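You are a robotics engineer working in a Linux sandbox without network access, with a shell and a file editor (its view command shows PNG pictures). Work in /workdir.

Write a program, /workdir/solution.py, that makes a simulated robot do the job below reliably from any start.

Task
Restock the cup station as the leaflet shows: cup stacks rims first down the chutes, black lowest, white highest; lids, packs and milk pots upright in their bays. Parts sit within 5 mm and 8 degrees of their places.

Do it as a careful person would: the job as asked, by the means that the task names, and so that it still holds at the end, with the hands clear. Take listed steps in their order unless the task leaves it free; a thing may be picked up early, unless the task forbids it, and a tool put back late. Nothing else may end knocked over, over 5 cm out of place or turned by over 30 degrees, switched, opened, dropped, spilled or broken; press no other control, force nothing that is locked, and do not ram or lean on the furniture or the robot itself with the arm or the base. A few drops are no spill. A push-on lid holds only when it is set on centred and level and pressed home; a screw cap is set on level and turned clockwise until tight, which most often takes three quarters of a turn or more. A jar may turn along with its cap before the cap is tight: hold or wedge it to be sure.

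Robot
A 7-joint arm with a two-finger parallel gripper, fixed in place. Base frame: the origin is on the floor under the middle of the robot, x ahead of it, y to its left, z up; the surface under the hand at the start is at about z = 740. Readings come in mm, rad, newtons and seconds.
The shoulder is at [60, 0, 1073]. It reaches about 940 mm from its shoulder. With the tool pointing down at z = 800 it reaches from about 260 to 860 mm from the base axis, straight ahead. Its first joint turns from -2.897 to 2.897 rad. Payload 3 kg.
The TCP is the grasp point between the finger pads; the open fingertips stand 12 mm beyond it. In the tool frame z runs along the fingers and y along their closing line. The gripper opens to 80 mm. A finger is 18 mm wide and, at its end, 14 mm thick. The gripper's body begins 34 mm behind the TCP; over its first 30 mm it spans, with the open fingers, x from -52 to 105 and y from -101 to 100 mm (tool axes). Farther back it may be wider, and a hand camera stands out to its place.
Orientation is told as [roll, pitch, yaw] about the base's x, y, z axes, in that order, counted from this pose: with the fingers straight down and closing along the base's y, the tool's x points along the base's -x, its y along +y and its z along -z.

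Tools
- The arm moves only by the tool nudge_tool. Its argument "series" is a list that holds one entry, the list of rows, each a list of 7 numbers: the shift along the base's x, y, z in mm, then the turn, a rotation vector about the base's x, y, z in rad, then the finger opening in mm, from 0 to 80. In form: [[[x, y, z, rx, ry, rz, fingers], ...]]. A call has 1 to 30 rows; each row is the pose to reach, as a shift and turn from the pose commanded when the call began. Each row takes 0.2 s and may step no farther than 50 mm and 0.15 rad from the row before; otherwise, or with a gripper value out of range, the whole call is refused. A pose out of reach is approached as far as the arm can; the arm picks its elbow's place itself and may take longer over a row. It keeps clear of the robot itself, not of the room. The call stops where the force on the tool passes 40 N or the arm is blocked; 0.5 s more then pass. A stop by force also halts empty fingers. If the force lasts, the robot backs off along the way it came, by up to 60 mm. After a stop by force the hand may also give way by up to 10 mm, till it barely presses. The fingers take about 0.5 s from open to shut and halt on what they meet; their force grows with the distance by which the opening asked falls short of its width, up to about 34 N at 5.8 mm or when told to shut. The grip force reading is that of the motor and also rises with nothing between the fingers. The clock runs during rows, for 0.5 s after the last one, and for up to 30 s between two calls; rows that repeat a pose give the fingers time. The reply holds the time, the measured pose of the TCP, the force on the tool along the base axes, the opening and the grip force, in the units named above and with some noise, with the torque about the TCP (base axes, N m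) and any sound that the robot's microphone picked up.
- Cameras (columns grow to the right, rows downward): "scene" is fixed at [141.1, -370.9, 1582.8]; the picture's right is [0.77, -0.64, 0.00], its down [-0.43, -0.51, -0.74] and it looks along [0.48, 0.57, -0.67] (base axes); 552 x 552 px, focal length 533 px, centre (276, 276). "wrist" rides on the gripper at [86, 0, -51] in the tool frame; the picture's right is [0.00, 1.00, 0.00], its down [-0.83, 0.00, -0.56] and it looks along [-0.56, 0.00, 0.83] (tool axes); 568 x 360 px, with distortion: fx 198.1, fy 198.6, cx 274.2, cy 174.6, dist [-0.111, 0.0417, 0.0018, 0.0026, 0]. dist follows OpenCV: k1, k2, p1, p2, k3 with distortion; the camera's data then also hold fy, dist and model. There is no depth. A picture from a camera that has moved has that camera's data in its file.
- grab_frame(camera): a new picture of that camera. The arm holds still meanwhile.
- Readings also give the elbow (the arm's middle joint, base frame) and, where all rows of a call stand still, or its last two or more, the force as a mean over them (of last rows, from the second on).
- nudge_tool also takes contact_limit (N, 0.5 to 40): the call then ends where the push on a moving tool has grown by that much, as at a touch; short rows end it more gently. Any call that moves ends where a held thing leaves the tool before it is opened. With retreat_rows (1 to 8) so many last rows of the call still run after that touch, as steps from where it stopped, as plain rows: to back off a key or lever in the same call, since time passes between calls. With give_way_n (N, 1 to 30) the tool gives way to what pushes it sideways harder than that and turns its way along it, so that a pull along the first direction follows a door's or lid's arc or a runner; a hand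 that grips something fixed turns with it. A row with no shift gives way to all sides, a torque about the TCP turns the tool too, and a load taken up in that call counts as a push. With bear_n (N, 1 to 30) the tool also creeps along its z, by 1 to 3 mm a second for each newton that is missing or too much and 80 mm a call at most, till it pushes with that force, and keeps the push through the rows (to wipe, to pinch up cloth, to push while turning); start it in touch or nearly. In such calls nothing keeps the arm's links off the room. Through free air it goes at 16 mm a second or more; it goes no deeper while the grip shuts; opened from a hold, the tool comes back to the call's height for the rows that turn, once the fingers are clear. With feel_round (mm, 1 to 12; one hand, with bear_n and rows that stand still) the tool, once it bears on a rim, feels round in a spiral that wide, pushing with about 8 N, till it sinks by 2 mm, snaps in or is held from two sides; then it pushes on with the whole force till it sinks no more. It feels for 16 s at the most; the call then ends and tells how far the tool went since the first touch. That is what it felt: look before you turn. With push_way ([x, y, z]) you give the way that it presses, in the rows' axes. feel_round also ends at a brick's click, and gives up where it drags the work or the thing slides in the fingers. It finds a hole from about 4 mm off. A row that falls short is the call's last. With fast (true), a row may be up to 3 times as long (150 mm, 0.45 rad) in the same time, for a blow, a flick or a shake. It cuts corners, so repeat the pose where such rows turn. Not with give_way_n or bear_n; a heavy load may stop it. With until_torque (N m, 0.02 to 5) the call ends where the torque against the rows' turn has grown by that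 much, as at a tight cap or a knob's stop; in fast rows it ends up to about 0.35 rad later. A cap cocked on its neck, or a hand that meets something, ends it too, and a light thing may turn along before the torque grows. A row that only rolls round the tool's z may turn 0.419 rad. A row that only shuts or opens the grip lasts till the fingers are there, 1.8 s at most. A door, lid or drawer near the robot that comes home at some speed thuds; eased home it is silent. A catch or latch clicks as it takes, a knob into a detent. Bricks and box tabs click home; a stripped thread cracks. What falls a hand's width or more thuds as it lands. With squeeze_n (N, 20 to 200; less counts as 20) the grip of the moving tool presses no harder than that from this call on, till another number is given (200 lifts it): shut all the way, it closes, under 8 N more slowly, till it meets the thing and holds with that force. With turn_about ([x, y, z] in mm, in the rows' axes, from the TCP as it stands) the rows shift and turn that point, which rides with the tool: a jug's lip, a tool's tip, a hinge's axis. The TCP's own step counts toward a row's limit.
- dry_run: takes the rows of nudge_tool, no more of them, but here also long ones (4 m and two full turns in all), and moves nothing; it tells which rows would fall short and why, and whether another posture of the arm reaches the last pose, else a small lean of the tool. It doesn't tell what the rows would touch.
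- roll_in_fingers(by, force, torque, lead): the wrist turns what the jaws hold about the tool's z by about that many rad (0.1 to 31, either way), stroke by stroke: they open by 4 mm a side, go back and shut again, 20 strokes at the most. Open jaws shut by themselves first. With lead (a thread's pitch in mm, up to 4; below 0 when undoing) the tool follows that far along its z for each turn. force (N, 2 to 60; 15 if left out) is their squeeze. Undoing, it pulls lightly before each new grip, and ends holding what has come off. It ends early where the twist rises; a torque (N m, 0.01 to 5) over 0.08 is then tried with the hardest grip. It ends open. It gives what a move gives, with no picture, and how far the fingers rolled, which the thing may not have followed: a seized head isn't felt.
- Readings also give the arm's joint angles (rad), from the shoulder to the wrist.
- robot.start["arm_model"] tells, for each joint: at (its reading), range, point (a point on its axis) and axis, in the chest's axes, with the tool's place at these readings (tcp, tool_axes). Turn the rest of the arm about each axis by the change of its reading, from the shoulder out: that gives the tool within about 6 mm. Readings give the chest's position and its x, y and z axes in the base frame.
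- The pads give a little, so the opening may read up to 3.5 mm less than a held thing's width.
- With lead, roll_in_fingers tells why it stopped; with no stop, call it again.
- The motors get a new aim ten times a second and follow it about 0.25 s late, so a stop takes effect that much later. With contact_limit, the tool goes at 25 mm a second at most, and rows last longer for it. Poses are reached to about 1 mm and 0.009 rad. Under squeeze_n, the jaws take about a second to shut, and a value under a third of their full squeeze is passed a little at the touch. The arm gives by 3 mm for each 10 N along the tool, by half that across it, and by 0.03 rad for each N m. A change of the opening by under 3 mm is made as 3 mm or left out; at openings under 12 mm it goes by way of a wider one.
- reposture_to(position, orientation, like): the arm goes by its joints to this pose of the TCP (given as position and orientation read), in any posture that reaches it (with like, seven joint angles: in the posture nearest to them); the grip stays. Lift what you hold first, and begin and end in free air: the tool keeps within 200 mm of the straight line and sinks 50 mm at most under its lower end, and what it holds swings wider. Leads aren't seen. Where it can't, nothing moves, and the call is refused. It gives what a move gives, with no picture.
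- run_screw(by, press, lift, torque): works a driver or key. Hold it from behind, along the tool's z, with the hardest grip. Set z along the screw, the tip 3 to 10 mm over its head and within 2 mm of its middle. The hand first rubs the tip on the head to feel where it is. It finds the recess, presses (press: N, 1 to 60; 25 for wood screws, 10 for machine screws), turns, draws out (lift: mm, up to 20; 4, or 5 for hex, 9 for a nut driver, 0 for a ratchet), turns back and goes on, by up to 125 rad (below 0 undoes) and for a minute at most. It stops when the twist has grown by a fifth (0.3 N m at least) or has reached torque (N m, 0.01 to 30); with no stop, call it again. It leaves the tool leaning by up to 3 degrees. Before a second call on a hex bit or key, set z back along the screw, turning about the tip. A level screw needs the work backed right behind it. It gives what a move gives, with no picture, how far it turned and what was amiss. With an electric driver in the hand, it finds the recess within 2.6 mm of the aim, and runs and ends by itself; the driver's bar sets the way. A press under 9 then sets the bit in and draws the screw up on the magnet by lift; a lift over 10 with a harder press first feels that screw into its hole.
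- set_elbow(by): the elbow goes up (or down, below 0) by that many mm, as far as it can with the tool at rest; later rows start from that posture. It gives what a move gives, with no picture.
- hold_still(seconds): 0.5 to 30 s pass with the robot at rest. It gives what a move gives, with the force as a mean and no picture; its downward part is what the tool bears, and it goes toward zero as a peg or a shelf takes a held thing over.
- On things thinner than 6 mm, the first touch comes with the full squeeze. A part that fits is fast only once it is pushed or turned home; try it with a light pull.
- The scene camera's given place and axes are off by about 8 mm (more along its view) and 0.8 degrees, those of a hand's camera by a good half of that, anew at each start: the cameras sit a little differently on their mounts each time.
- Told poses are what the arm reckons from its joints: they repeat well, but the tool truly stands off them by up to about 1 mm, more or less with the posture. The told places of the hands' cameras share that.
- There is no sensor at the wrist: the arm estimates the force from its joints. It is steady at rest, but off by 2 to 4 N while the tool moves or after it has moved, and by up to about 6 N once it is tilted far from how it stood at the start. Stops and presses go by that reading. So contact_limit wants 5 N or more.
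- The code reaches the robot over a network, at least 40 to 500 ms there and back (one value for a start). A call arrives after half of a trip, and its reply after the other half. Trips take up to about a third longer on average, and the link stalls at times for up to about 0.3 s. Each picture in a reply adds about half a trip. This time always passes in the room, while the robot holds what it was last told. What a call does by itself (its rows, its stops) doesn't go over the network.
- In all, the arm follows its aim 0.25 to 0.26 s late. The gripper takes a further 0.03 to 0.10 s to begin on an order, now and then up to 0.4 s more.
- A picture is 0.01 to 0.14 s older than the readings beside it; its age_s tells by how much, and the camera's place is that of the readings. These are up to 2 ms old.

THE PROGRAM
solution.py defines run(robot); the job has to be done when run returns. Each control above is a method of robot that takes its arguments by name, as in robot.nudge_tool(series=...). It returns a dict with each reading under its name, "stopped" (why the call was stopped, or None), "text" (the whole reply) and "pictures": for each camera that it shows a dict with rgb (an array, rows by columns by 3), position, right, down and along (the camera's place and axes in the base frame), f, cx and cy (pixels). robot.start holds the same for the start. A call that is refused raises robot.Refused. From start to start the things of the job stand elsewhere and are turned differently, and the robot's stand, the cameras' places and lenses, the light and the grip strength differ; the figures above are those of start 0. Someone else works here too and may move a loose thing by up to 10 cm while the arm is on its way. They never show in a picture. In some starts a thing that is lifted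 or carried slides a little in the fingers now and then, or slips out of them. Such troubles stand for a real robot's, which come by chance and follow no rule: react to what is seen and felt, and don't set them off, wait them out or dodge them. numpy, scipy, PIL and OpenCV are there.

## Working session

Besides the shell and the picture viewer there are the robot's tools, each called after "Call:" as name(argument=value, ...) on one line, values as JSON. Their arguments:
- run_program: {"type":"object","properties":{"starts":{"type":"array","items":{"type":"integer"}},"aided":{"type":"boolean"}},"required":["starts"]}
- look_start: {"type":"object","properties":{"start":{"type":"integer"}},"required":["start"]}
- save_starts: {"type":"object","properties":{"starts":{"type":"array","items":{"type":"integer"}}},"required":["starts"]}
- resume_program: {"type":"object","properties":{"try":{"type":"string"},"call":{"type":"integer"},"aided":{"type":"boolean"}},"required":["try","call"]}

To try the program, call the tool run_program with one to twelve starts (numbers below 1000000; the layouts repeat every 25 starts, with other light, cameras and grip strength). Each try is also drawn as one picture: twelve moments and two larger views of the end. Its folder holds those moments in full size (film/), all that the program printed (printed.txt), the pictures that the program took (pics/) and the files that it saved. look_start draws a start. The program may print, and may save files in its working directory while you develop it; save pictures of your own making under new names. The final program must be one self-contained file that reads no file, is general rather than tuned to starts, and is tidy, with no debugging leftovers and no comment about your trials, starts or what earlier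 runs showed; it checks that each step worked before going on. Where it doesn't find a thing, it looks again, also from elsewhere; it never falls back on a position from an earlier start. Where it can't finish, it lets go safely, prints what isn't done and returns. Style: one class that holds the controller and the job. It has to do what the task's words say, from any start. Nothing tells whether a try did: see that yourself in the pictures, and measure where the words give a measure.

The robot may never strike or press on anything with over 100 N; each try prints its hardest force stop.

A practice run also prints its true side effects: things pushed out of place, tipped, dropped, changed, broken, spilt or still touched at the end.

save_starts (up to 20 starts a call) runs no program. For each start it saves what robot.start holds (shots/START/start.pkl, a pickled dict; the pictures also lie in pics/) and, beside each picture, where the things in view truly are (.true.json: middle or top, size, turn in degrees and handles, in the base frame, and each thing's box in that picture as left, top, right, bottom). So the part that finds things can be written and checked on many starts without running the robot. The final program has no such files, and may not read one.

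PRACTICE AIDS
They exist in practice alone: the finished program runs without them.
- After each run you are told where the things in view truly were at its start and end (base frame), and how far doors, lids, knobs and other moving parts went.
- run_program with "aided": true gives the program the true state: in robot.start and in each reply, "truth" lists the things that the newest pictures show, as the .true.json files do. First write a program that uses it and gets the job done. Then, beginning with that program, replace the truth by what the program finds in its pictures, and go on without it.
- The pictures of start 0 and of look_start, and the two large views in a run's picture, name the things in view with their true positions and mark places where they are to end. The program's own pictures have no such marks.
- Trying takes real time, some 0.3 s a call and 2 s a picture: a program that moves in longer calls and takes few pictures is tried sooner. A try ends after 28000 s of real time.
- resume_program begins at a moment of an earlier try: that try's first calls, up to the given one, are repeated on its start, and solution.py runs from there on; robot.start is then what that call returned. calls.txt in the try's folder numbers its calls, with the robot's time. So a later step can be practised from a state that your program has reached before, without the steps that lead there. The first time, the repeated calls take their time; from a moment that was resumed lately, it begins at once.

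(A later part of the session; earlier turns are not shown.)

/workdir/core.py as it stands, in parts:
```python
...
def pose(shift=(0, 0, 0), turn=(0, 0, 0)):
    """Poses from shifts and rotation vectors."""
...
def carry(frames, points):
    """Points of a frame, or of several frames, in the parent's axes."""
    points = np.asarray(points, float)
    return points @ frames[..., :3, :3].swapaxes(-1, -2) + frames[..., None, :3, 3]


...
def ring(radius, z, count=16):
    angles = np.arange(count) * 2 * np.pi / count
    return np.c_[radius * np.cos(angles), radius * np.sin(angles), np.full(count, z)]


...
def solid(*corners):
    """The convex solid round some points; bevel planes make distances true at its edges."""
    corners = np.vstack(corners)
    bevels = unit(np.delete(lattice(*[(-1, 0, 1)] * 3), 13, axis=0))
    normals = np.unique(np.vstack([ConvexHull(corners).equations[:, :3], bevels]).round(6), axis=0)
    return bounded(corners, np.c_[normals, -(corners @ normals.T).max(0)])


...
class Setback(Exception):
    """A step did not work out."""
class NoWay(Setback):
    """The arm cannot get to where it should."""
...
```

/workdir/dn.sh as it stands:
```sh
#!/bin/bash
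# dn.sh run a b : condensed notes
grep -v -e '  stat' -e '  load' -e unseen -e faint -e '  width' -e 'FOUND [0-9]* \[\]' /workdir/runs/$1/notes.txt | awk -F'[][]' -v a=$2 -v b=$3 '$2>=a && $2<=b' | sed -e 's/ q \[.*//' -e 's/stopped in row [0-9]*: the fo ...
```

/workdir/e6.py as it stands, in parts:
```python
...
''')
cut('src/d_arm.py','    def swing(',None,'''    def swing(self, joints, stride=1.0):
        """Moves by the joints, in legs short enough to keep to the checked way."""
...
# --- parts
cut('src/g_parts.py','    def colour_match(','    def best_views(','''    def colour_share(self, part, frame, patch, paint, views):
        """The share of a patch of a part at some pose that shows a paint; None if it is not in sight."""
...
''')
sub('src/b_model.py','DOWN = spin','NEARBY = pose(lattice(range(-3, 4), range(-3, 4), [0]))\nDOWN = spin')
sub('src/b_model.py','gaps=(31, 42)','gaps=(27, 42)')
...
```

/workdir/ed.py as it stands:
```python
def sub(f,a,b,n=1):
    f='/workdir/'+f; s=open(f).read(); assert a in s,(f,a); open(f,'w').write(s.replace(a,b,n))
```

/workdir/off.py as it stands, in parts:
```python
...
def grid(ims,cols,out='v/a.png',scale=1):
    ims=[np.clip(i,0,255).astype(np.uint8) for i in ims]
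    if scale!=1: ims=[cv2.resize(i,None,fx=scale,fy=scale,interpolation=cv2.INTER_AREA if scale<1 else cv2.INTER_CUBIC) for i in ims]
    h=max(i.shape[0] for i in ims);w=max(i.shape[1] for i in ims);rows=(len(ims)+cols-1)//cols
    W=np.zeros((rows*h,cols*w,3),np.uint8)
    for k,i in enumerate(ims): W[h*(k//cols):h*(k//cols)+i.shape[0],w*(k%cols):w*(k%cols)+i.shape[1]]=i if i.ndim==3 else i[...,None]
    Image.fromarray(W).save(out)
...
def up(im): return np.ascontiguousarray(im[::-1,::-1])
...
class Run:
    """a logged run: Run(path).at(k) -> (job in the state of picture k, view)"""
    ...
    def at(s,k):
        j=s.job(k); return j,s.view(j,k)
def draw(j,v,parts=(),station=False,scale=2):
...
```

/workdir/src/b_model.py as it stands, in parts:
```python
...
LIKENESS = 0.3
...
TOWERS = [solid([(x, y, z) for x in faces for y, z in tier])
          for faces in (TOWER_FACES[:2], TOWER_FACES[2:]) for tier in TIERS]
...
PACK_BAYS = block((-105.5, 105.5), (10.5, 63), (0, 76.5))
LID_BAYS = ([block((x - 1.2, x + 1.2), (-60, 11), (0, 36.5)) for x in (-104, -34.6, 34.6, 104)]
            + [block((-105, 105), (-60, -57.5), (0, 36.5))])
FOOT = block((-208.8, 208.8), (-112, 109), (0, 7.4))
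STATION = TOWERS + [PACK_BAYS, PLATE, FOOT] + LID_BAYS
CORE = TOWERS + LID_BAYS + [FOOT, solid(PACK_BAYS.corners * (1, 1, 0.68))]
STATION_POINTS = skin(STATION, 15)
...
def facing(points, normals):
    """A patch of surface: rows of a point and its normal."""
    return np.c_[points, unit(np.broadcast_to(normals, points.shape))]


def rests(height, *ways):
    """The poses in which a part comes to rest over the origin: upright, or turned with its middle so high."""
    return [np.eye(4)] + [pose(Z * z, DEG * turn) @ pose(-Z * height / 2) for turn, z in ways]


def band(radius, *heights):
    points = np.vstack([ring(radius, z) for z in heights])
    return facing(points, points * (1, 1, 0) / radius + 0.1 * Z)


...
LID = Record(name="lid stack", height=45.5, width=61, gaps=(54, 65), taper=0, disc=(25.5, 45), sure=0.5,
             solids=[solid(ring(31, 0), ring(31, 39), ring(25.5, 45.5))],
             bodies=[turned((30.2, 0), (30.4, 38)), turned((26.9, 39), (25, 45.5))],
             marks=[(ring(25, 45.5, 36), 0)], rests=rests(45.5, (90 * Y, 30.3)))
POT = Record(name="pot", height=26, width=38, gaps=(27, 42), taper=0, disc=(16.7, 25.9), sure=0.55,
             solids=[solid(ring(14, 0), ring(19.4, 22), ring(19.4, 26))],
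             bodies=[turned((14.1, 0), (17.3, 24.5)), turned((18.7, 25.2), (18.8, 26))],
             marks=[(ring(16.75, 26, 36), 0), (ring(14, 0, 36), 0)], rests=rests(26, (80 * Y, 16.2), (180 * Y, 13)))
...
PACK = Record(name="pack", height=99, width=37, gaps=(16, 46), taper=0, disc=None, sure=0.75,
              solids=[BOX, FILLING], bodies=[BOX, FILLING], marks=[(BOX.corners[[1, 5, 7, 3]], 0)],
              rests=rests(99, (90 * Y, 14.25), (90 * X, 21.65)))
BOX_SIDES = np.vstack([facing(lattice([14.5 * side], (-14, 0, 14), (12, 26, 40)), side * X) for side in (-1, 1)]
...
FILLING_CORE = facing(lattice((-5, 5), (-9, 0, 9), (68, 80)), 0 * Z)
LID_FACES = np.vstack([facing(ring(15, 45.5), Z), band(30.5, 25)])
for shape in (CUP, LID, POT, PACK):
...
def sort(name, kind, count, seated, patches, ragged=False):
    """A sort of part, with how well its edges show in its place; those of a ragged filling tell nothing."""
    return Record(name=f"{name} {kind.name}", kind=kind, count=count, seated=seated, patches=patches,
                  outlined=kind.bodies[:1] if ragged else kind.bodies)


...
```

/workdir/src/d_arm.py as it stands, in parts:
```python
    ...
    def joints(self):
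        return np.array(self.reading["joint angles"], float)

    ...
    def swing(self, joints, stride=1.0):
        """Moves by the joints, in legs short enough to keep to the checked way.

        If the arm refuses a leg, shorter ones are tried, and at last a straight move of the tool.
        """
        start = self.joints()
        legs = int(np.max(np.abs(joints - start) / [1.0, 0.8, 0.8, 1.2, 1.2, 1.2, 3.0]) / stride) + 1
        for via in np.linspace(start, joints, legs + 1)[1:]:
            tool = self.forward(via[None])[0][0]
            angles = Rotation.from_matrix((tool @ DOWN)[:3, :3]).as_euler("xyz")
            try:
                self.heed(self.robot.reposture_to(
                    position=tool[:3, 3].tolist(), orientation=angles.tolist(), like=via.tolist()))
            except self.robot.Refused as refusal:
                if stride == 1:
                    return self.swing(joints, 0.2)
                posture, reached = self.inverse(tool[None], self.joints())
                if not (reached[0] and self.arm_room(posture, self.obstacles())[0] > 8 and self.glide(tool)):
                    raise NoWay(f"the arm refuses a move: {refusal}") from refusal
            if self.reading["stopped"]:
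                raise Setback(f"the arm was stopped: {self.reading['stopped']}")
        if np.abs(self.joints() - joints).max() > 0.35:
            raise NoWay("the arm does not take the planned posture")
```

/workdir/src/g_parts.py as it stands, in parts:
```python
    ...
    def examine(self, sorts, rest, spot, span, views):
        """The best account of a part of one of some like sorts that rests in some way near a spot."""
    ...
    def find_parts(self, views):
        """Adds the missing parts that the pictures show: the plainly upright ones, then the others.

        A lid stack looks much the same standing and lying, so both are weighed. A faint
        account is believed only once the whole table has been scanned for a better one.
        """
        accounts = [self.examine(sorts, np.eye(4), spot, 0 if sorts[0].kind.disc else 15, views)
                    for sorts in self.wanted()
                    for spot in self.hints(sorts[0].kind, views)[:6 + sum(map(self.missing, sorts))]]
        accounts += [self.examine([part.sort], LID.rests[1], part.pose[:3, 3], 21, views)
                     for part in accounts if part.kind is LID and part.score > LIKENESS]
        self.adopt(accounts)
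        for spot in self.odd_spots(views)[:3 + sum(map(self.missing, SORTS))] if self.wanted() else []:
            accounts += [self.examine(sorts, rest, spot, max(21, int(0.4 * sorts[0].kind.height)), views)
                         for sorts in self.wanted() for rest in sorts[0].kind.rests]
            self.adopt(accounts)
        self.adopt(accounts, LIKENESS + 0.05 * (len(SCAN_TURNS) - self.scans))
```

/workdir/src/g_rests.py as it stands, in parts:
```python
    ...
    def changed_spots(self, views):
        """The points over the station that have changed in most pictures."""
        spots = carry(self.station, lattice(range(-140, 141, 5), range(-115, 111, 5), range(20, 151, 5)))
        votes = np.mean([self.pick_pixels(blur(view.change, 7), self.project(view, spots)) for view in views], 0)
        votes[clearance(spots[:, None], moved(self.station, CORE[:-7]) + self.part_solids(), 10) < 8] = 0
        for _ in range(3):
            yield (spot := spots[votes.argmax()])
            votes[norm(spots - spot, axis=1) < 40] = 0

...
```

View /workdir/v/a.png

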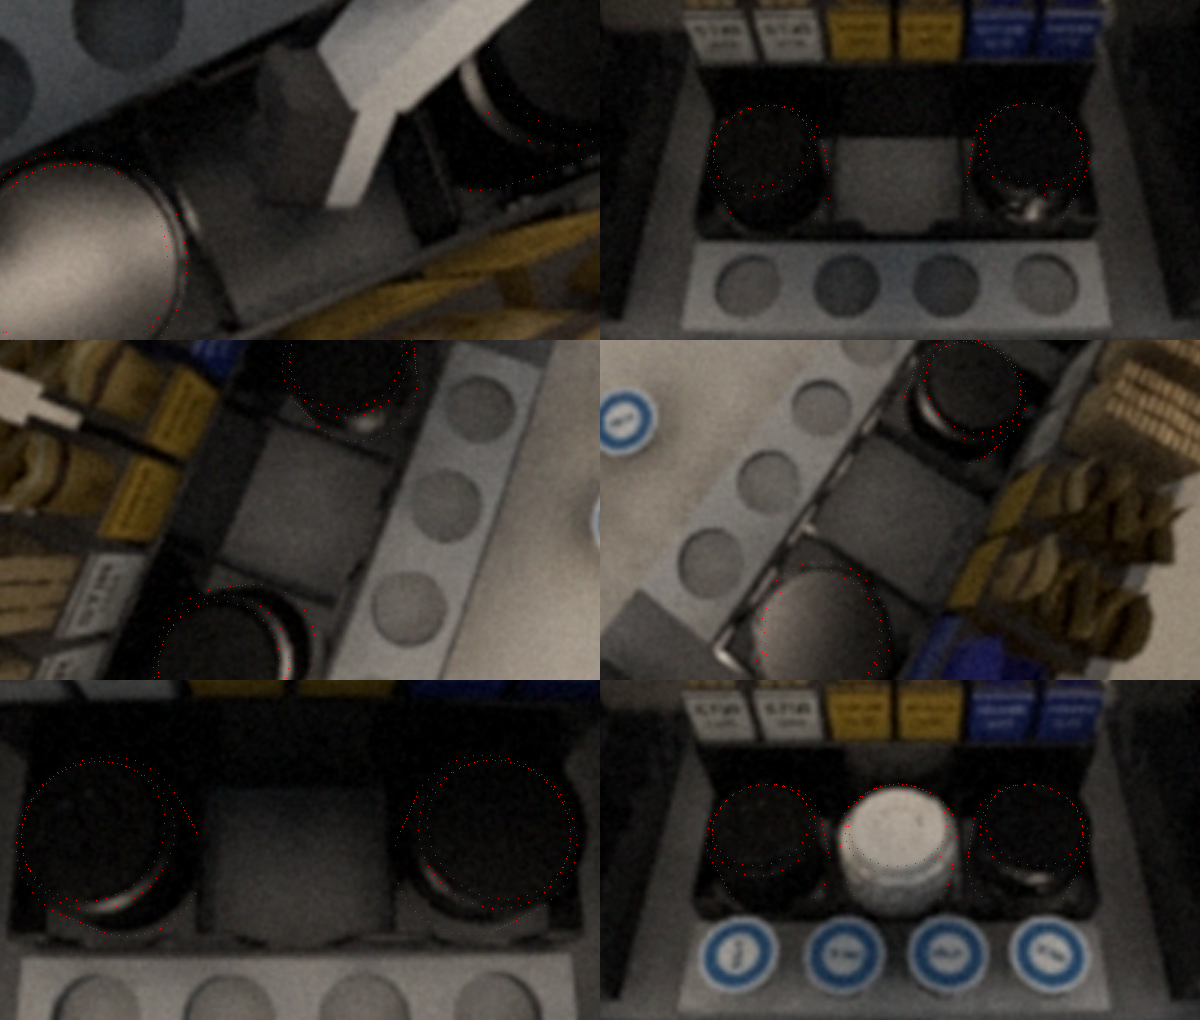

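```bash
cd /workdir; ./dn.sh 020_start54 190 222 | grep -v 'posture off'; cat src/h_plan.py
```

```text
[190] STOP touch [-0.6, -0.5, 0.8] [ 18. 37. 160.]
[190] ! the sugar pack met something on its way down
[190] PUT [11] room 10.0
[193] TAKE black lid [404. -91. 0.] room 12.0 level 35.0 slr [ 0. -20. 0.]
[195] ! the black lid is not in the fingers
[198] FOUND 19 [('black lid', [374, -174, 0], 0.8, 1.0)]
[198] TAKE black lid [ 374. -174. 0.] room 12.0 level 35.0 slr [ 0. -20. 0.]
[202] PUT [12] room 6.84
[202] DROP 12 black lid [ 162. -175. 130.]
[202] ! dropped
[205] FOUND 19 [('black lid', [394, -192, 30], 0.82, 0.0)]
[205] TAKE black lid [ 225. -175. 0.] room 12.0 level 35.0 slr [ 0. -20. 0.]
[209] PUT [12] room 6.84
[214] TAKE black lid [ 394. -192. 30.] room 7.68 level 35.0 slr [ 0. -30. 0.]
[215] ! the black lid is not seen where it was
[218] FOUND 19 [('black lid', [412, -186, 0], 0.55, 1.0)]
[218] TAKE black lid [ 412. -186. 0.] room 12.0 level 35.0 slr [ 0. 30. 0.]
[222] PUT [13] room 7.83

    # ----- planning -----

    @staticmethod
    def grasp(level, lean, skew=0, roll=0):
        """The tool's pose in a part's frame; with a lean over 0 the camera is on top."""
        return (pose(np.multiply.outer(level, Z)) @ spin(Z, skew) @ spin(Y, lean) @ spin(X, roll)
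                @ DOWN @ inv(PADS))

    def holds(self, kind):
        """The ways to hold a kind of part for putting it in its place, each with its cost."""
        handling = HANDLING[kind.name]
        return [(abs(lean) / 15 + 4 * (lean > 35) + (level - handling.levels[0]) / 3, inv(self.grasp(level, lean)))
                for level, lean in product(handling.levels, handling.leans)]

    @staticmethod
    def worth(room):
        """What some room round the hand is worth: the first few mm count most."""
        return room + 2 * np.minimum(room - 6, 0)

    def approach(self, part, frames, holds, costs, opening, back, like=None):
        """The best of some ways to bring the hand to a part's pose and away again, or None.

        The hand comes down from a safe height and covers the last stretch against the
        vector back. Room counts for a way; its cost, strained joints and a posture unlike
        the one given count against it. Ways that ended in a bump are avoided, and after
        setbacks chance has a say, so that a way that failed is not taken again and again.
        """
        solids, hand = self.obstacles(part), self.hand_points(opening)
        frames, holds = np.broadcast_arrays(frames, holds)
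        tools = frames @ inv(holds)
        bumps = sum((apart(tools, bump) < 14 for bump in self.bumps), np.zeros(len(tools)))
        costs = costs + 2 * bumps + np.clip(self.setbacks - 1, 0, 5) * self.random.random(len(tools))
        room = np.where(bumps < 5, np.inf, 0)
        for points in (hand[::8], hand):
            rows = np.flatnonzero(room > LEAST_ROOM)
            room[rows] = clearance(carry(tools[rows], points), solids, AMPLE_ROOM)
        rows = np.flatnonzero(room > LEAST_ROOM)
        best = None
        for elbow in (0, 1, -1):
            prices = costs[rows] + 8 * abs(elbow)
            if not len(rows) or best and best.merit > (self.worth(room[rows]) - prices).max() - 1:
                break
            joints, reached = self.postures(tools[rows], elbow)
            strain = self.strain(joints)
            usable = reached & (strain < 1) & (self.arm_room(joints, solids) > LEAST_ROOM)
            prices += np.abs(joints - (joints if like is None else like)) @ (0, 0, 1.5, 0, 1.5, 0, 0.5)
            hopes = self.worth(room[rows]) - prices - 5 * strain
            for k in [k for k in np.argsort(-hopes) if usable[k]][:20]:
                if best and best.merit > hopes[k] - 1:
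                    break
                plan = Record(part=part, frame=frames[rows[k]], hold=holds[rows[k]], opening=opening, back=back)
                if self.lead_away(plan, joints[k], solids):
                    plan.merit -= prices[k]
                    best = plan if not best or plan.merit > best.merit else best
        return best

    def lead_away(self, plan, joints, solids):
        """Completes a plan with the best climb to the safe height; tells whether there is one.

        A load is only taken as far along it as it needs to come free.
        """
        tool, kind = plan.frame @ inv(plan.hold), plan.part.kind
        hand = carry(tool, self.hand_points(plan.opening))
        load = carry(plan.frame, kind.points)
        shares, drifts = np.linspace(0, 1, 7), np.array([0, -0.3, 0.5, -0.7, 1, -1.2])
        near = (clearance(hand + np.outer(shares, plan.back)[:, None], solids, AMPLE_ROOM) + shares).min()
        if near < LEAST_ROOM:
            return False
        sunk = load - SAG * kind.height * plan.frame[:3, 2]
        lowest = min(hand[:, 2].min(), sunk[:, 2].min())
        rises = max(15, TABLE + self.layer() + 18 - lowest - plan.back[2]) + np.arange(0, 100, 15)
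        free = clearance(sunk + plan.back + np.outer(rises, Z)[:, None], solids, 15 if kind is PACK else 2)
        rise = rises[free.argmax()]
        climbs = rise * (Z + np.outer(drifts, unit((tool[:3, 3] - self.shoulder) * (1, 1, 0))))
        ways = plan.back + climbs[:, None] * shares[:, None] ** 1.5
        stops = pose(ways[:, ::2]) @ tool
        angles, reached = self.inverse(stops.reshape(-1, 4, 4), joints, 18)
        rooms = np.where(reached, self.arm_room(angles, solids), -1).reshape(-1, 4).min(1)
        strains = np.maximum(self.strain(angles).reshape(-1, 4).max(1), self.strain(joints))
        plan.merit = -np.inf
        for k in np.flatnonzero((rooms > LEAST_ROOM) & (strains < 1)):
            room, cost = min(near, rooms[k]), 5 * strains[k] + abs(drifts[k])
            if self.worth(room) - cost > plan.merit:
                room = min(room, clearance(hand + ways[k, 1:, None], solids, AMPLE_ROOM).min(),
                           clearance(load + ways[k, 1:, None], solids, AMPLE_ROOM).min() + 4)
                if room > LEAST_ROOM and self.worth(room) - cost > plan.merit:
                    plan.merit, plan.room = self.worth(room) - cost, room
                    plan.high, plan.joints = stops[k, -1], angles[4 * k + 3]
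                    low = clearance(np.vstack([hand, sunk]) + ways[k, ::2, None], solids, 10).argmax()
                    plan.low, plan.low_joints = stops[k, low], angles[4 * k + low]
                    plan.swept = np.vstack([hand, load]) + np.vstack([0 * Z, ways[k]])[:, None]
        return plan.merit > -np.inf

    def plan_pick(self, part, hold, like=None):
        """How to take a part from the table so that it is held in some way."""
        turns = spin(Z, HANDLING[part.kind.name].turns)
        return self.approach(part, part.pose @ turns, hold, np.zeros(len(turns)),
                             part.kind.width + PICK_GAP, 50 * Z, like)

    def plan_release(self, part, slot, hold):
        """How to put a part that is held in some way into its place."""
        handling = HANDLING[part.kind.name]
        seat, turns = self.station @ slot.seat, spin(Z, handling.turns)
        frames = np.concatenate([seat @ release @ turns for _, release in handling.releases])
        costs = np.repeat([cost for cost, _ in handling.releases], len(turns)).astype(float)
        camera = (frames @ inv(hold))[:, :3, 0]
        if part.kind is CUP:
            costs += 2 * (1 + camera @ seat[:3, 1])
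        elif part.kind is PACK:
            costs += 1 + camera @ seat[:3, 0] * np.sign(slot.seat[0, 3])
        return self.approach(part, frames, hold, costs, part.kind.width + RELEASE_GAP,
                             seat[:3, 2] * (handling.depth + 12), np.zeros(7))

    def plan_transfer(self, slot, parts):
        """Of some parts, the one that best goes to a place, with the ways to do it; or None."""
        best = None
        for cost, hold in self.holds(slot.sort.kind):
            if best and best.merit > 3 * AMPLE_ROOM - cost - 5:
                continue
            release = self.plan_release(parts[0], slot, hold)
            for part in parts:
                if release and (not best or AMPLE_ROOM + 2 * release.merit - cost > best.merit + 1):
                    pick = self.plan_pick(part, hold, release.joints)
                    merit = pick and pick.merit + 2 * release.merit - cost
                    if pick and (not best or merit > best.merit):
                        best = Record(slot=slot, pick=pick, release=release, merit=merit)
        return best

    def plan_rescue(self, part, leans=STANDING_LEANS, roll=0, gap=PICK_GAP):
        """Any way to take a part off the table, be it askew, that lets it be set down better; or None."""
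        kind, standing = part.kind, leans is STANDING_LEANS
        levels = (74, 90) if kind is PACK else HANDLING[kind.name].levels if standing else [0.45 * kind.height]
        grips = np.array(list(product(levels, leans, range(0, 360, 10), {roll, -roll})), float)
        if standing:
            grips = grips[carry(self.grasp(*grips.T), PALM_POINTS[::4])[..., 2].min(1) > 8]
        heights, slants, skews, _ = grips.T
        costs, widths = np.abs(slants) / 40 + (heights - levels[0]) / 10, np.full(len(grips), kind.width)
        turns, grips[:, 2] = spin(Z, skews * (kind is not PACK)), skews * (kind is PACK)
        if kind is PACK:
            costs += np.abs((grips[:, 2] + 45) % 90 - 45) / (8 if part.pose[2, 2] > 0.9 else 1)
            widths[np.abs(grips[:, 2] % 180 - 90) < 25] = 25
        plans = [self.approach(part, part.pose @ turns[rows], inv(self.grasp(*grips[rows].T)), costs[rows],
                               width + gap, 50 * Z) for width in set(widths) for rows in [widths == width]]
        return max(filter(None, plans), key=lambda plan: plan.merit, default=None)

    def plan_drag(self, part):
        """How to draw a part that rests flat into the open with the shut fingers on its top, or None."""
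        upright = part.pose[2, 2] > 0.9
        if part.kind is not (LID if upright else PACK):
            return None
        body = carry(part.pose, part.kind.points)
        top = np.r_[carry(part.pose, [0.3 * part.kind.height * Z])[0, :2], body[:, 2].max()]
        leans, yaws, _ = lattice((0, 15, -15, 30, -30), range(0, 360, 10), [0]).T
        tools = pose(top + 4 * Z) @ self.grasp(0 * leans, leans, yaws)
        plan = self.approach(part, part.pose, inv(tools) @ part.pose, np.abs(leans) / 10, 0, 50 * Z)
        if not plan:
            return None
        solids, shares, tool = self.obstacles(part)[1:], np.linspace(0, 1, 9)[:, None], plan.frame @ inv(plan.hold)
        hand = carry(tool, self.hand_points(0))
        least = min(LEAST_ROOM, clearance(body[None], solids, 10)[0] - 1)
        ways = np.vstack([ring(length, 0, 24) for length in (50, 90, 130)])
        joints, reached = self.inverse(pose(1.3 * ways) @ tool, plan.joints, 18)
        ways = [way for way in ways[reached & (self.strain(joints) < 1) & (self.arm_room(joints, solids) > 8)]
                if carry(inv(self.station), [top + way])[0, 1] > -160
                and clearance(body + (shares * way)[:, None], solids, 10).min() > least
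                and clearance(hand + (shares * way)[:, None], solids, 10).min() > LEAST_ROOM]
        plan.way = max(ways, default=None, key=lambda way: clearance((body + way)[None], solids, 80)[0]
                       - norm(way) / 10 - self.awkward(top + way))
        return plan if ways else None

    def awkward(self, points):
        """How far points lie from where the arm works best, in cm."""
        return np.abs(norm(points - self.shoulder, axis=-1) - 600) / 10

    def plan_set_down(self, part):
        """How to stand the held part on a free patch of the table, or lay it there, or leave it as it is."""
        spots = carry(self.station, lattice(range(-500, 501, 20), range(-168, 121, 18), [0]))
        taken = moved(self.station, STATION) + moved(self.home, STATION) + self.shelf
        taken += self.part_solids(part) + part.shunned
        if part.kind is not POT:
            taken += moved(self.station, [block((-230, 230), (-400, 0), (0, 100))])
        free = clearance(spots[:, None] + np.outer((5, 20, 80), Z), taken, 110) - part.kind.width / 2
        costs = self.awkward(spots) / 6 + norm(spots - part.pose[:3, 3], axis=1) / 150 - free / 8
        best = [k for k in np.argsort(costs) if free[k] > 12][:150]
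        best = best[::len(best) // 60 + 1]
        for rest in (*spin(Y, (0, 90, -90, 110, -110) if part.kind.disc else [0]), part.pose):
            rest = pose(-carry(rest, [Z * part.kind.height / 2])[0]) @ rest
            turns = spin(Z, range(0, 360, 20)) @ pose(-Z * carry(rest, part.kind.points)[:, 2].min()) @ rest
            frames = (pose(spots[best])[:, None] @ turns).reshape(-1, 4, 4)
            overhead = clearance(carry(frames, [100 * Z]) + 60 * Z, taken, 80)
            if plan := self.approach(part, frames, part.hold, np.repeat(costs[best], len(turns)) - overhead / 20,
                                     part.gap + PICK_GAP, 50 * Z, self.joints()):
                return plan
        return None

    def loose(self, sort=None):
        """The known parts that lie about on the table, all or those of one sort."""
        return [part for part in self.parts
                if not part.slot and part is not self.held and (sort is None or part.sort is sort)]

    def imagine(self, loose, filled, station):
        """A copy of the controller to plan in, with other loose parts, filled places and station's pose."""
        twin = copy(self)
        twin.station = station
        twin.parts = loose + [Record(kind=slot.sort.kind, pose=station @ slot.seat) for slot in filled]
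        return twin

    def cleared(self, part):
        """A copy of the controller to plan in, in which only one part lies about."""
        return self.imagine([part], [slot for slot in self.slots if slot.part], self.station)

    def in_the_way(self, swept, part=None):
        """The loose parts, but for one, that some moving points come near to, nearest first."""
        others = [other for other in self.loose() if other is not part]
        gaps = [clearance(swept, moved(other.pose, other.kind.solids), 20).min() for other in others]
        return [others[k] for k in np.argsort(gaps) if gaps[k] < 8]

    def plan_clearing(self, parts, depth=2, **manner):
        """How to take away one of some parts, or else one that is in the way of that; or None."""
        plan = next(filter(None, (self.plan_rescue(part, **manner) for part in parts)), None)
        for part in parts if depth else []:
            if not plan and (way := self.cleared(part).plan_rescue(part, **manner)):
                plan = self.plan_clearing(self.in_the_way(way.swept, part), depth - 1, **manner)
        return plan

    def hindrances(self, slot):
        """The parts that have to be moved so that a place can be filled: those for it, or others."""
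        parts, holds = self.loose(slot.sort), [hold for _, hold in self.holds(slot.sort.kind)]
        if any(self.plan_release(parts[0], slot, hold) for hold in holds):
            return parts
        twin = self.cleared(parts[0])
        way = next(filter(None, (twin.plan_release(parts[0], slot, hold) for hold in holds)), None)
        return self.in_the_way(way.swept) if way else []

    def access(self, part, station):
        """The room for taking a part when it is the only one about and the chutes are full."""
        if carry(inv(self.home), [part.pose[:3, 3]])[0, 1] < 40:
            return AMPLE_ROOM
        chutes = [slot for slot in self.slots if slot.sort.kind is CUP]
        plan = self.imagine([part], chutes, station).plan_rescue(part)
        return plan.room if plan else 0

    def hemmed_in(self):
        """The loose parts that stand too close behind the station."""
        for part in self.loose():
            if part.hemmed is None:
                part.hemmed = self.access(part, self.home) < 5
        return [part for part in self.loose() if part.hemmed]

    def plan_slide(self, part):
        """A pose of the station that frees a part, with the parts in the way of sliding it there."""
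        away = -np.sign(carry(inv(self.home), [part.pose[:3, 3]])[0, 0])
        options = []
        for x, y in product((60, 100, 130), (0, -40)):
            goal = self.home @ pose((away * x, y, 0))
            swept = carry(self.home @ pose(np.linspace((0, 0, 0), (away * x, y, 0), 10)), STATION_POINTS)
            blockers = self.in_the_way(swept, part)
            if clearance(swept, self.shelf, 10).min() > 4 and (room := self.access(part, goal)):
                options.append((self.worth(room) - norm((x, y)) / 40 - 3 * len(blockers), goal, blockers))
        return max(options, key=lambda option: option[0], default=(0, None, []))[1:]
```

```bash
cd /workdir; grep -n -e 'STOP' runs/020_start52/notes.txt | grep -v 'changed by as much' | cut -c1-200; ./dn.sh 020_start52 50 330 | grep -v 'posture off' | head -120
```

```text
72:[73]   STOP stopped in row 10: the force on the tool passed its limit at 40 N (the [1.1, 0.8, -0.6] [ -64. -102.   34.]
125:[127]   STOP the held thing left the tool; the commanded pose is now the measured o [1.7, 0.6, -0.2] [332. -10. 238.]
278:[382]   STOP stopped in row 4: the held thing left the tool; the commanded pose is  [-0.3, -1.0, -1.3] [323.  10. 132.]
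[50] TAKE white cup [-385. -150. 0.] room 12.0 level 110.0 slr [ 0. 30. 0.]
[54] PUT [5] room 12.0
[57] TAKE stirrer pack [508. 34. 0.] room 12.0 level 74.0 slr [ 0. -10. 0.]
[61] PUT [6] room 12.0
[64] TAKE stirrer pack [ -17. -173. 0.] room 12.0 level 74.0 slr [0. 0. 0.]
[68] PUT [7] room 12.0
[68] DROP 7 stirrer pack [ -10. -124. 126.]
[68] ! dropped
[71] FOUND 19 [('stirrer pack', [-78, -92, 14], 0.41, 0.0)]
[71] DRAG stirrer pack [-78. -92. 14.] room 8.3 way [-62.6 -64.7 0. ]
[73] STOP touch [1.7, 0.8, 0.1] [-52. -89. 33.]
[73] STOP stopped in row 10: the force on the tool passed its limit at 40 N (the [1.1, 0.8, -0.6] [ -64. -102. 34.]
[73] dragged [1.1, 0.8, -0.6] 
[76] FOUND 19 [('stirrer pack', [-6, -104, 0], 0.42, 1.0)]
[76] TAKE stirrer pack [ -6. -104. 0.] room 12.0 level 74.0 slr [0. 0. 0.]
[77] ! the stirrer pack is not seen where it was
[80] FOUND 19 [('stirrer pack', [58, -85, 14], 0.54, 0.0)]
[80] DRAG stirrer pack [ 58. -85. 14.] room 8.3 way [-62.6 -64.7 0. ]
[82] STOP touch [-0.1, -0.1, -0.5] [ 28. -89. 33.]
[82] ! the fingers did not come down on the stirrer pack
[91] HUNT ['stirrer pack']
[98] FOUND 19 [('stirrer pack', [-12, -173, 21], 0.75, 0.3)]
[98] RESCUE stirrer pack [ -12. -173. 21.] room 12.0 level 74.0 slr [-90. -37. 0.]
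[102] SET DOWN
[104] STOP touch [0.6, 0, 1.3] [-364. -165. 81.]
[104] at [-361. -168. 0.]
[107] FOUND 19 [('stirrer pack', [-361, -169, 0], 0.95, 1.0)]
[107] TAKE stirrer pack [-361. -169. 0.] room 12.0 level 74.0 slr [0. 0. 0.]
[111] PUT [7] room 12.0
[114] TAKE coffee pack [330. 244. 0.] room 12.0 level 74.0 slr [ 0. 32. 0.]
[118] SET DOWN
[120] STOP touch [-0.3, 1.4, 0.6] [462. 48. 113.]
[120] at [459. 48. 3.]
[123] FOUND 19 [('coffee pack', [459, 47, 0], 1.04, 1.0)]
[123] TAKE coffee pack [459. 47. 0.] room 12.0 level 74.0 slr [ 0. 32. 0.]
[127] PUT [8] room 12.0
[127] STOP the held thing left the tool; the commanded pose is now the measured o [1.7, 0.6, -0.2] [332. -10. 238.]
[127] ! the coffee pack slipped out of the fingers
[130] FOUND 19 [('coffee pack', [277, -40, 14], 0.99, 0.0), ('sugar pack', [364, -123, 22], 0.48, 0.0)]
[130] TAKE coffee pack [255. 209. 0.] room 12.0 level 86.0 slr [ 0. 32. 0.]
[134] PUT [8] room 12.0
[137] RESCUE coffee pack [277. -40. 14.] room 7.97 level 90.0 slr [180. 80. 0.]
[141] SET DOWN
[143] at [460. 48. -3.]
[146] FOUND 19 [('coffee pack', [459, 47, 0], 1.05, 1.0)]
[146] TAKE coffee pack [459. 47. 0.] room 12.0 level 74.0 slr [ 0. 10. 0.]
[150] PUT [9] room 10.92
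[150] DROP 9 coffee pack [ 8. -49. 149.]
[150] ! dropped
[153] FOUND 18 [('milk pot', [86, -178, 0], 0.88, 1.0), ('coffee pack', [-6, -183, 12], 1.03, -0.0)]
[153] HUNT ['milk pot']
[160] FOUND 19 [('milk pot', [-83, 124, 84], 0.31, 0.8)]
[160] RESCUE milk pot [-83. 124. 84.] room 2.25 level 23.0 slr [ -0. -25. 22.]
[161] ! the milk pot is not seen where it was
[164] HUNT ['milk pot']
[176] REFUSED [-0.7 -0.4 -0. 2.3 -0.1 1.3 -0.7] [-1.1 -0.9 -0. 2.8 -0.1 1.4 -0.7]
[187] DRAG coffee pack [ -6. -183. 12.] room 12.0 way [-25.7 42.9 0. ]
[189] STOP touch [1.6, 1.1, 0.5] [ 14. -198. 44.]
[189] dragged [-1.1, 1.3, 5.5] 
[192] FOUND 18 [('coffee pack', [-32, -139, 14], 0.98, 0.0)]
[197] REFUSED [-0.7 -0.4 -0. 2.3 -0.1 1.3 -0.7] [-1.1 -0.9 -0. 2.8 -0.1 1.4 -0.7]
[208] FOUND 19 [('milk pot', [-42, -141, 14], 0.33, 0.2)]
[208] RESCUE coffee pack [ -32. -139. 14.] room 6.82 level 74.0 slr [180. 65. 0.]
[209] ! the milk pot is not seen where it was
[212] HUNT ['milk pot']
[224] REFUSED [-0.7 -0.4 -0. 2.3 -0.1 1.3 -0.7] [-1.1 -0.9 -0. 2.8 -0.1 1.4 -0.7]
[235] RESCUE coffee pack [ -32. -139. 14.] room 6.82 level 74.0 slr [180. 65. 0.]
[239] SET DOWN
[241] at [440. 49. -1.]
[244] FOUND 18 [('coffee pack', [440, 48, 0], 1.06, 1.0)]
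[249] REFUSED [-0.7 -0.4 -0. 2.3 -0.1 1.3 -0.7] [-1.1 -0.9 -0. 2.8 -0.1 1.4 -0.7]
[260] TAKE coffee pack [440. 48. 0.] room 12.0 level 74.0 slr [ 0. 10. 0.]
[264] PUT [9] room 10.9
[267] TAKE sugar pack [324. 111. 0.] room 11.6 level 74.0 slr [0. 0. 0.]
[271] PUT [10] room 12.0
[271] DROP 10 sugar pack [-12. 24. 111.]
[271] ! dropped
[280] HUNT ['sugar pack']
[287] FOUND 18 [('sugar pack', [15, -56, 54], 0.91, -0.2)]
[292] REFUSED [-0.7 -0.4 -0. 2.3 -0.1 1.3 -0.7] [-1.1 -0.9 -0. 2.8 -0.1 1.4 -0.7]
[303] RESCUE sugar pack [ 15. -56. 54.] room 9.4 level 74.0 slr [180. 80. 0.]
[307] SET DOWN
[307] REFUSED [ 0.3 -0.1 -1.6 2.5 0.6 1.8 0.4] [-0.5 0.3 -0.8 2.2 0.6 2.1 0.2]
[309] STOP touch [0.2, -1.4, 0.7] [350. 28. 77.]
[309] at [340. 30. 2.]
[312] FOUND 18 [('sugar pack', [340, 29, 0], 1.07, 1.0)]
[317] REFUSED [-0.7 -0.4 -0. 2.3 -0.1 1.3 -0.7] [-1.1 -0.9 -0. 2.8 -0.1 1.4 -0.7]
[328] TAKE sugar pack [340. 29. 0.] room 12.0 level 74.0 slr [0. 0. 0.]
```

```bash
cd /workdir; ./dn.sh 020_start59 0 900 | grep -v -e 'posture off' -e REFUSED | awk '/DROP 1[23]/{f=1} f' | head -50; echo; ./dn.sh 020_start56 0 900 | grep -v -e 'posture off' -e REFUSED | awk '/DROP/{f=1} f' | head -60
```

```text
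[313] DROP 12 black lid [ 19. 36. 279.]
[313] ! dropped
[322] HUNT ['black lid']
[329] FOUND 19 [('black lid', [-0, -1, 8], 0.42, -0.9)]
[329] TAKE black lid [ 284. -153. 0.] room 12.0 level 35.0 slr [ 0. -20. 0.]
[333] PUT [12] room 10.67
[335] STOP touch [-0.5, 0.1, 1.5] [-62. -34. 73.]
[337] ! there is no way to bring a black lid to its place
[340] HUNT ['coffee pack']
[347] FOUND 19 [('coffee pack', [97, -43, 93], 0.71, -1.0)]
[347] DRAG coffee pack [ 97. -43. 93.] room 4.8 way [-50. -0.6 0. ]
[349] ! the black lid is not seen where it was
[358] HUNT ['black lid']
[365] FOUND 19 [('black lid', [2, -19, 39], 0.32, -1.0)]
[365] DRAG coffee pack [ 97. -43. 93.] room 4.59 way [-50. -0.6 0. ]
[367] STOP touch [-0.7, -1.2, 0.2] [ 94. -45. 151.]
[367] ! the fingers did not come down on the coffee pack
[370] FOUND 18 [('white lid', [296, 6, -2], 0.67, 1.0)]
[370] HUNT ['coffee pack']
[377] FOUND 19 [('coffee pack', [100, -39, 99], 0.48, -1.0)]
[377] DRAG coffee pack [100. -39. 99.] room 6.1 way [-48.4 12.4 0. ]
[378] ! the coffee pack is not seen where it was
[381] HUNT ['coffee pack']
[388] FOUND 19 [('coffee pack', [96, -43, 94], 0.74, -1.0)]
[388] DRAG coffee pack [ 96. -43. 94.] room 5.55 way [-50. -0.6 0. ]
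[390] STOP touch [-0.1, -1.2, -0.1] [ 94. -45. 151.]
[390] ! the fingers did not come down on the coffee pack
[393] HUNT ['coffee pack']
[400] FOUND 19 [('coffee pack', [96, -43, 92], 0.72, -1.0)]
[400] DRAG coffee pack [ 96. -43. 92.] room 4.29 way [-50. -0.6 0. ]
[402] STOP touch [-0.2, -1, 1.4] [ 95. -46. 150.]
[402] ! the fingers did not come down on the coffee pack
[405] HUNT ['coffee pack']
[412] FOUND 19 [('coffee pack', [97, -43, 93], 0.71, -1.0)]
[412] DRAG coffee pack [ 97. -43. 93.] room 4.7 way [-50. -0.6 0. ]
[414] STOP touch [-0.1, -0.9, 2.5] [ 93. -45. 151.]
[414] ! the fingers did not come down on the coffee pack
[417] FOUND 18 [('white lid', [293, 5, 0], 0.48, 1.0)]
[417] HUNT ['coffee pack']
[424] FOUND 19 [('coffee pack', [96, -43, 95], 0.75, -1.0)]
[424] DRAG coffee pack [ 96. -43. 95.] room 5.89 way [-50. -0.6 0. ]
[426] STOP touch [-0.9, -0.6, -0.2] [ 95. -45. 150.]
[426] ! the fingers did not come down on the coffee pack
[429] FOUND 18 [('white lid', [293, 4, 0], 0.52, 1.0)]
[429] HUNT ['coffee pack']
[436] FOUND 19 [('coffee pack', [96, -43, 93], 0.49, -1.0)]
[436] DRAG coffee pack [ 96. -43. 93.] room 2.62 way [-48.4 12.4 0. ]
[438] STOP touch [-1.7, -1, 0.1] [ 96. -42. 151.]
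[438] ! the fingers did not come down on the coffee pack
[441] HUNT ['coffee pack']

[61] DROP 6 stirrer pack [ 36. -113. 87.]
[61] ! dropped
[64] FOUND 18 [('stirrer pack', [77, -169, 0], 0.52, 1.0)]
[64] HUNT ['milk pot']
[79] FOUND 19 [('milk pot', [300, 268, 14], 0.42, 0.2)]
[79] TAKE stirrer pack [392. 112. 0.] room 12.0 level 74.0 slr [ 0. -10. 0.]
[80] ! the milk pot is not seen where it was
[83] HUNT ['milk pot']
[106] TAKE stirrer pack [392. 112. 0.] room 12.0 level 74.0 slr [ 0. -10. 0.]
[110] PUT [6] room 12.0
[113] TAKE stirrer pack [ 77. -169. 0.] room 12.0 level 74.0 slr [0. 0. 0.]
[114] ! the stirrer pack is not seen where it was
[117] FOUND 18 [('stirrer pack', [76, -167, 0], 0.56, 1.0)]
[125] FOUND 19 [('milk pot', [299, 267, 14], 0.4, 0.2)]
[125] TAKE stirrer pack [ 76. -167. 0.] room 12.0 level 74.0 slr [0. 0. 0.]
[127] STOP touch [1.4, 0.6, 2.7] [ 75. -166. 90.]
[127] ! the fingers met something on the way to the stirrer pack
[130] FOUND 19 [('stirrer pack', [75, -165, 6], 0.59, 1.0)]
[130] RESCUE stirrer pack [ 75. -165. 6.] room 12.0 level 74.0 slr [-90. 25. 0.]
[132] STOP touch [1.1, -0.5, 1.9] [ 77. -162. 93.]
[132] ! the fingers met something on the way to the stirrer pack
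[135] FOUND 19 [('stirrer pack', [75, -168, 0], 0.54, 1.0)]
[135] TAKE stirrer pack [ 75. -168. 0.] room 12.0 level 74.0 slr [ 0. 10. 0.]
[137] ! the milk pot is not seen where it was
[140] FOUND 19 [('milk pot', [182, -181, 0], 0.85, 1.0)]
[140] TAKE stirrer pack [ 74. -168. 0.] room 12.0 level 74.0 slr [0. 0. 0.]
[142] STOP touch [1.8, 0.5, -0.7] [ 75. -169. 90.]
[142] ! the fingers met something on the way to the stirrer pack
[145] FOUND 19 [('stirrer pack', [75, -165, 0], 0.55, 1.0)]
[145] TAKE stirrer pack [ 75. -165. 0.] room 12.0 level 86.0 slr [ 0. 10. 0.]
[147] ! the stirrer pack is not seen where it was
[150] FOUND 19 [('stirrer pack', [75, -165, 5], 0.61, 1.0)]
[150] TAKE stirrer pack [ 75. -165. 5.] room 12.0 level 86.0 slr [0. 0. 0.]
[152] ! the stirrer pack is not seen where it was
[155] FOUND 19 [('stirrer pack', [76, -166, 0], 0.54, 1.0)]
[155] TAKE stirrer pack [ 76. -166. 0.] room 12.0 level 74.0 slr [ 0. 20. 0.]
[157] STOP touch [1.4, -0.5, -0.3] [ 74. -166. 91.]
[157] ! the fingers met something on the way to the stirrer pack
[160] FOUND 19 [('stirrer pack', [75, -168, 0], 0.54, 1.0)]
[160] TAKE stirrer pack [ 75. -168. 0.] room 12.0 level 74.0 slr [ 0. -20. 0.]
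[161] ! the stirrer pack is not seen where it was
[164] FOUND 19 [('stirrer pack', [75, -166, 0], 0.55, 1.0)]
[164] TAKE stirrer pack [ 75. -166. 0.] room 12.0 level 86.0 slr [ 0. 10. 0.]
[168] PUT [7] room 10.0
[170] ! the stirrer pack has slid in the fingers
[170] PUT [7] room 10.0
[172] STOP touch [0.7, -0.1, 1.3] [-47. 37. 146.]
[178] ! the stirrer pack is not seen in its place
[187] HUNT ['stirrer pack']
[194] FOUND 19 [('stirrer pack', [-45, 39, 63], 0.4, 1.0)]
[194] RESCUE stirrer pack [-45. 39. 63.] room 12.0 level 74.0 slr [-10. -12. -0.]
[196] ! the stirrer pack is not in the fingers
[205] HUNT ['stirrer pack']
[212] FOUND 19 [('stirrer pack', [-40, 30, 88], 0.92, 0.8)]
[212] RESCUE stirrer pack [-40. 30. 88.] room 12.0 level 90.0 slr [0. 0. 0.]
[214] ! the stirrer pack is not in the fingers
[217] HUNT ['stirrer pack']
[240] TAKE coffee pack [ -9. 153. 0.] room 7.56 level 74.0 slr [ 0. -10. 0.]
[244] PUT [8] room 12.0
[247] RESCUE coffee pack [220. 149. 0.] room 6.42 level 90.0 slr [-150. -12. 0.]
```

```bash
cd /workdir; python - <<'E'
from off import *
r=Run('020_start56'); ims=[]
for k in (61,113,125,126,164,172):
    j,v=r.at(k); ims.append(up(draw(j,v,[p for p in j.parts if 'stirrer' in p.sort.name],scale=1)))
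    for t in v.truth or []:
        if 'stirrer' in t['name']: print(k,carry(inv(j.station),[t['centre']])[0],t.get('tilt'),t['yaw'])
grid(ims,2)
E
```

```text
61 [  76.37 -166.44   75.  ] 0 129.0
61 [391.96 113.41  49.  ] 0 143.0
113 [  76.37 -166.44   75.  ] 0 129.0
113 [-87.32  36.22 101.  ] 0 135.0
125 [  76.37 -166.44   75.  ] 0 129.0
125 [-87.32  36.22 101.  ] 0 135.0
126 [  76.37 -166.44   75.  ] 0 129.0
126 [-87.32  36.22 101.  ] 0 135.0
164 [  76.37 -166.44   75.  ] 0 129.0
164 [-87.32  36.22 101.  ] 0 135.0
172 [-61.87  36.26 122.  ] 19 135.0
172 [-90.15  36.21 103.  ] 5 135.0
```

View /workdir/v/a.png

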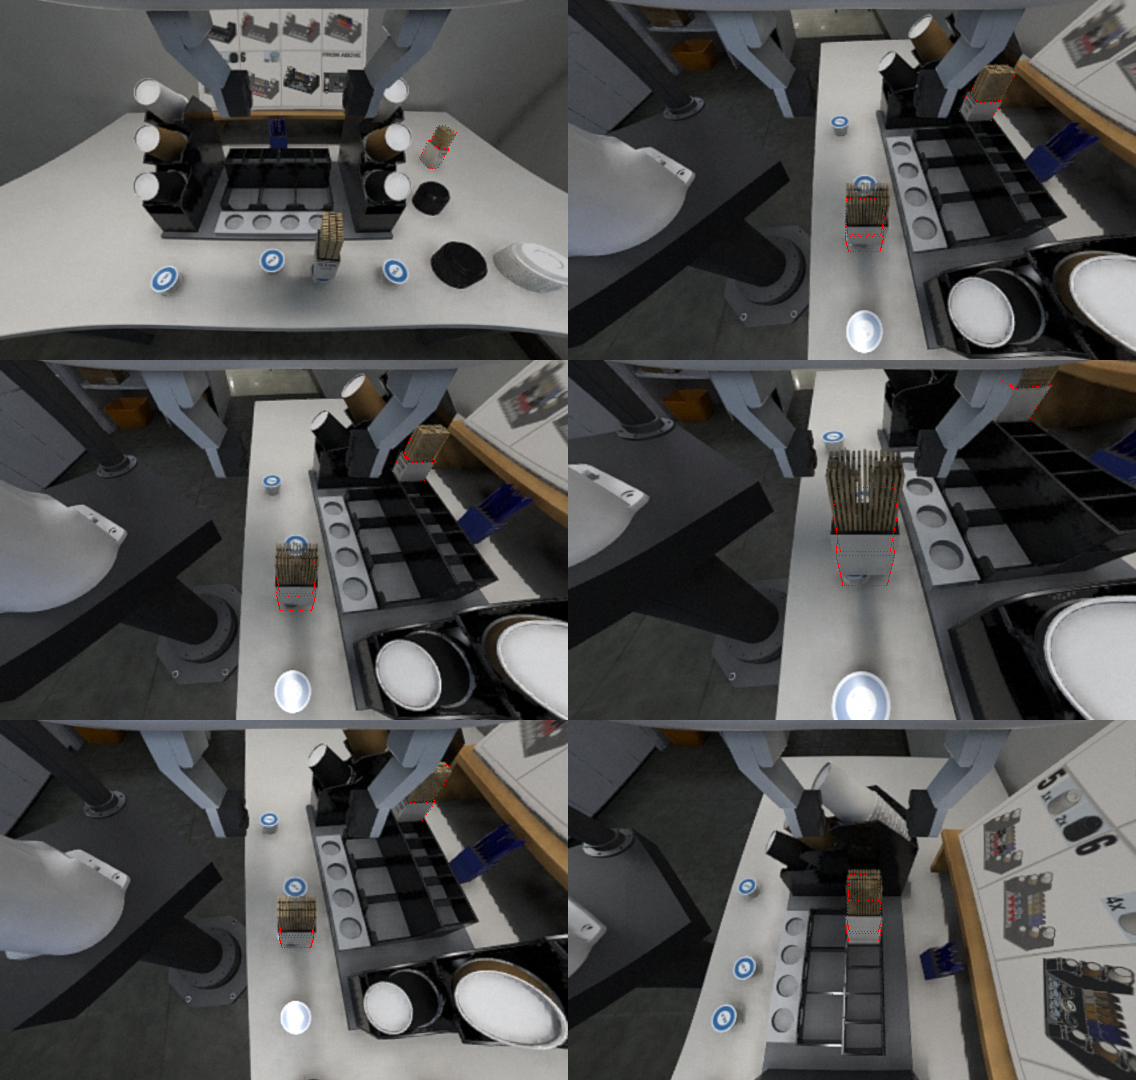

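```bash
cd /workdir; cat ed.py; cat o12.py; cat par.sh; python - <<'E'
from ed import sub
sub('src/d_arm.py','''                    raise NoWay(f"the arm refuses a move: {refusal}") from refusal
            if self.reading["stopped"]:
                raise Setback(f"the arm was stopped: {self.reading['stopped']}")
        if np.abs(self.joints() - joints).max() > 0.35:
            raise NoWay("the arm does not take the planned posture")
''','''                    raise NoWay(f"the arm refuses a move: {refusal}") from refusal
            if self.reading["stopped"]:
                raise Setback(f"the arm was stopped: {self.reading['stopped']}")
        if stride < 1 and np.abs(self.joints() - joints).max() > 0.5:
            raise NoWay("the arm does not take the planned posture")
''')
sub('src/b_model.py','''marks=[(ring(25, 45.5, 36), 0)], rests=rests(45.5, (90 * Y, 30.3)))''',
'''marks=[(ring(25, 45.5, 36), 0), (ring(30.2, 0, 36), 0)], rests=rests(45.5, (90 * Y, 30.3), (180 * Y, 23)))''')
sub('src/b_model.py','''rests=rests(99, (90 * Y, 14.25), (90 * X, 21.65)))''','''rests=rests(99, (90 * Y, 14.25), (90 * X, 21.65), (0 * Z, 49.5 + POT.height)))''')
sub('src/b_model.py','''LID_FACES = np.vstack([facing(ring(15, 45.5), Z), band(30.5, 25)])''','''LID_FACES = np.vstack([facing(ring(15, 45.5), Z), band(30.5, 25), facing(ring(15, 0), -Z)])''')
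sub('src/b_model.py','''CORE = TOWERS + LID_BAYS + [FOOT, solid(PACK_BAYS.corners * (1, 1, 0.68))]''','''CORE = TOWERS + LID_BAYS + [solid(FOOT.corners, FOOT.corners - 20 * Z), solid(PACK_BAYS.corners * (1, 1, 0.68))]''')
sub('src/g_rests.py','CORE[:-7]','TOWERS')
sub('src/g_parts.py','''        accounts += [self.examine([part.sort], LID.rests[1], part.pose[:3, 3], 21, views)
                     for part in accounts if part.kind is LID and part.score > LIKENESS]''','''        accounts += [self.examine([part.sort], rest, part.pose[:3, 3], 21, views)
                     for part in accounts if part.kind is LID and part.score > LIKENESS for rest in LID.rests[1:]]''')
sub('src/g_parts.py','A lid stack looks much the same standing and lying, so both are weighed. A faint\n        account','A lid stack looks much the same however it rests, so all ways are weighed. A faint\n        account')
sub('src/h_plan.py','''        upright = part.pose[2, 2] > 0.9
        if part.kind is not (LID if upright else PACK):
            return None''','''        if part.kind is not (LID if abs(part.pose[2, 2]) > 0.9 else PACK):
            return None''')
E
./build.sh
```

```text
def sub(f,a,b,n=1):
    f='/workdir/'+f; s=open(f).read(); assert a in s,(f,a); open(f,'w').write(s.replace(a,b,n))
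from off import *
cal=pickle.load(open('cal2.pkl','rb')); ims=[]; allp={}
class D(Restocker):
    def examine(s,*a):
        p=super().examine(*a); s.cands.append(p); return p
for i in map(int,sys.argv[1:]):
    j,vs,d=dataset(f'runs/009_start{i}',D); j.mount,j.station=cal[i]; t=time.time(); j.cands=[]
    sc=j.find_shelf([vs[k] for k in (1,7,11,13,14)]); t1=time.time(); sh=carry(inv(j.station),j.shelf[0].corners[[1,5]])
    j.find_parts(vs); T=true_parts(truth(i)); E=[]
    for q in T:
        c=[p for p in j.parts if p.kind is q.kind and norm(p.pose[:2,3]-q.pose[:2,3])<8 and p.sort.name.split()[0]==q.sort and p.pose[2,2]>.99]
        if not c: print('  MISS',q.sort,q.kind.name,carry(inv(j.station),[q.pose[:3,3]]),[(p.sort.name,round(p.score,2),norm(p.pose[:2,3]-q.pose[:2,3]).round()) for p in j.cands if norm(p.pose[:2,3]-q.pose[:2,3])<25]); continue
        e=err(q.pose,c[0].pose); E.append((norm(e[:2]),abs((e[5]+90)%180-90) if q.kind is PACK else 0))
    rej=[p for p in j.cands if not any(p.kind is q.kind and norm(p.pose[:2,3]-q.pose[:2,3])<35 for q in j.parts)]
    print(i,'shelf',sh[:,:2].ravel().round(),len(j.parts),'min',{k.name[:3]:(round(float(min([p.score for p in j.parts if p.kind is k],default=0)),2),round(float(max([p.score for p in rej if p.kind is k],default=0)),2)) for k in (CUP,PACK,LID,POT)},'err',np.max(E,0),np.mean(E,0)[0].round(2),round(t1-t,1),round(time.time()-t1,1))

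#!/bin/bash
# par.sh script args... : splits args over two processes
export OMP_NUM_THREADS=1; cd /workdir; s=$1; shift; a=(); b=(); k=0
for x in "$@"; do if [ $((k%2)) = 0 ]; then a+=($x); else b+=($x); fi; k=$((k+1)); done
(timeout 570 python3 -u $s "${a[@]}" > v/pa.txt 2>&1 &  timeout 570 python3 -u $s "${b[@]}" > v/pb.txt 2>&1; wait); cat v/pa.txt v/pb.txt
```

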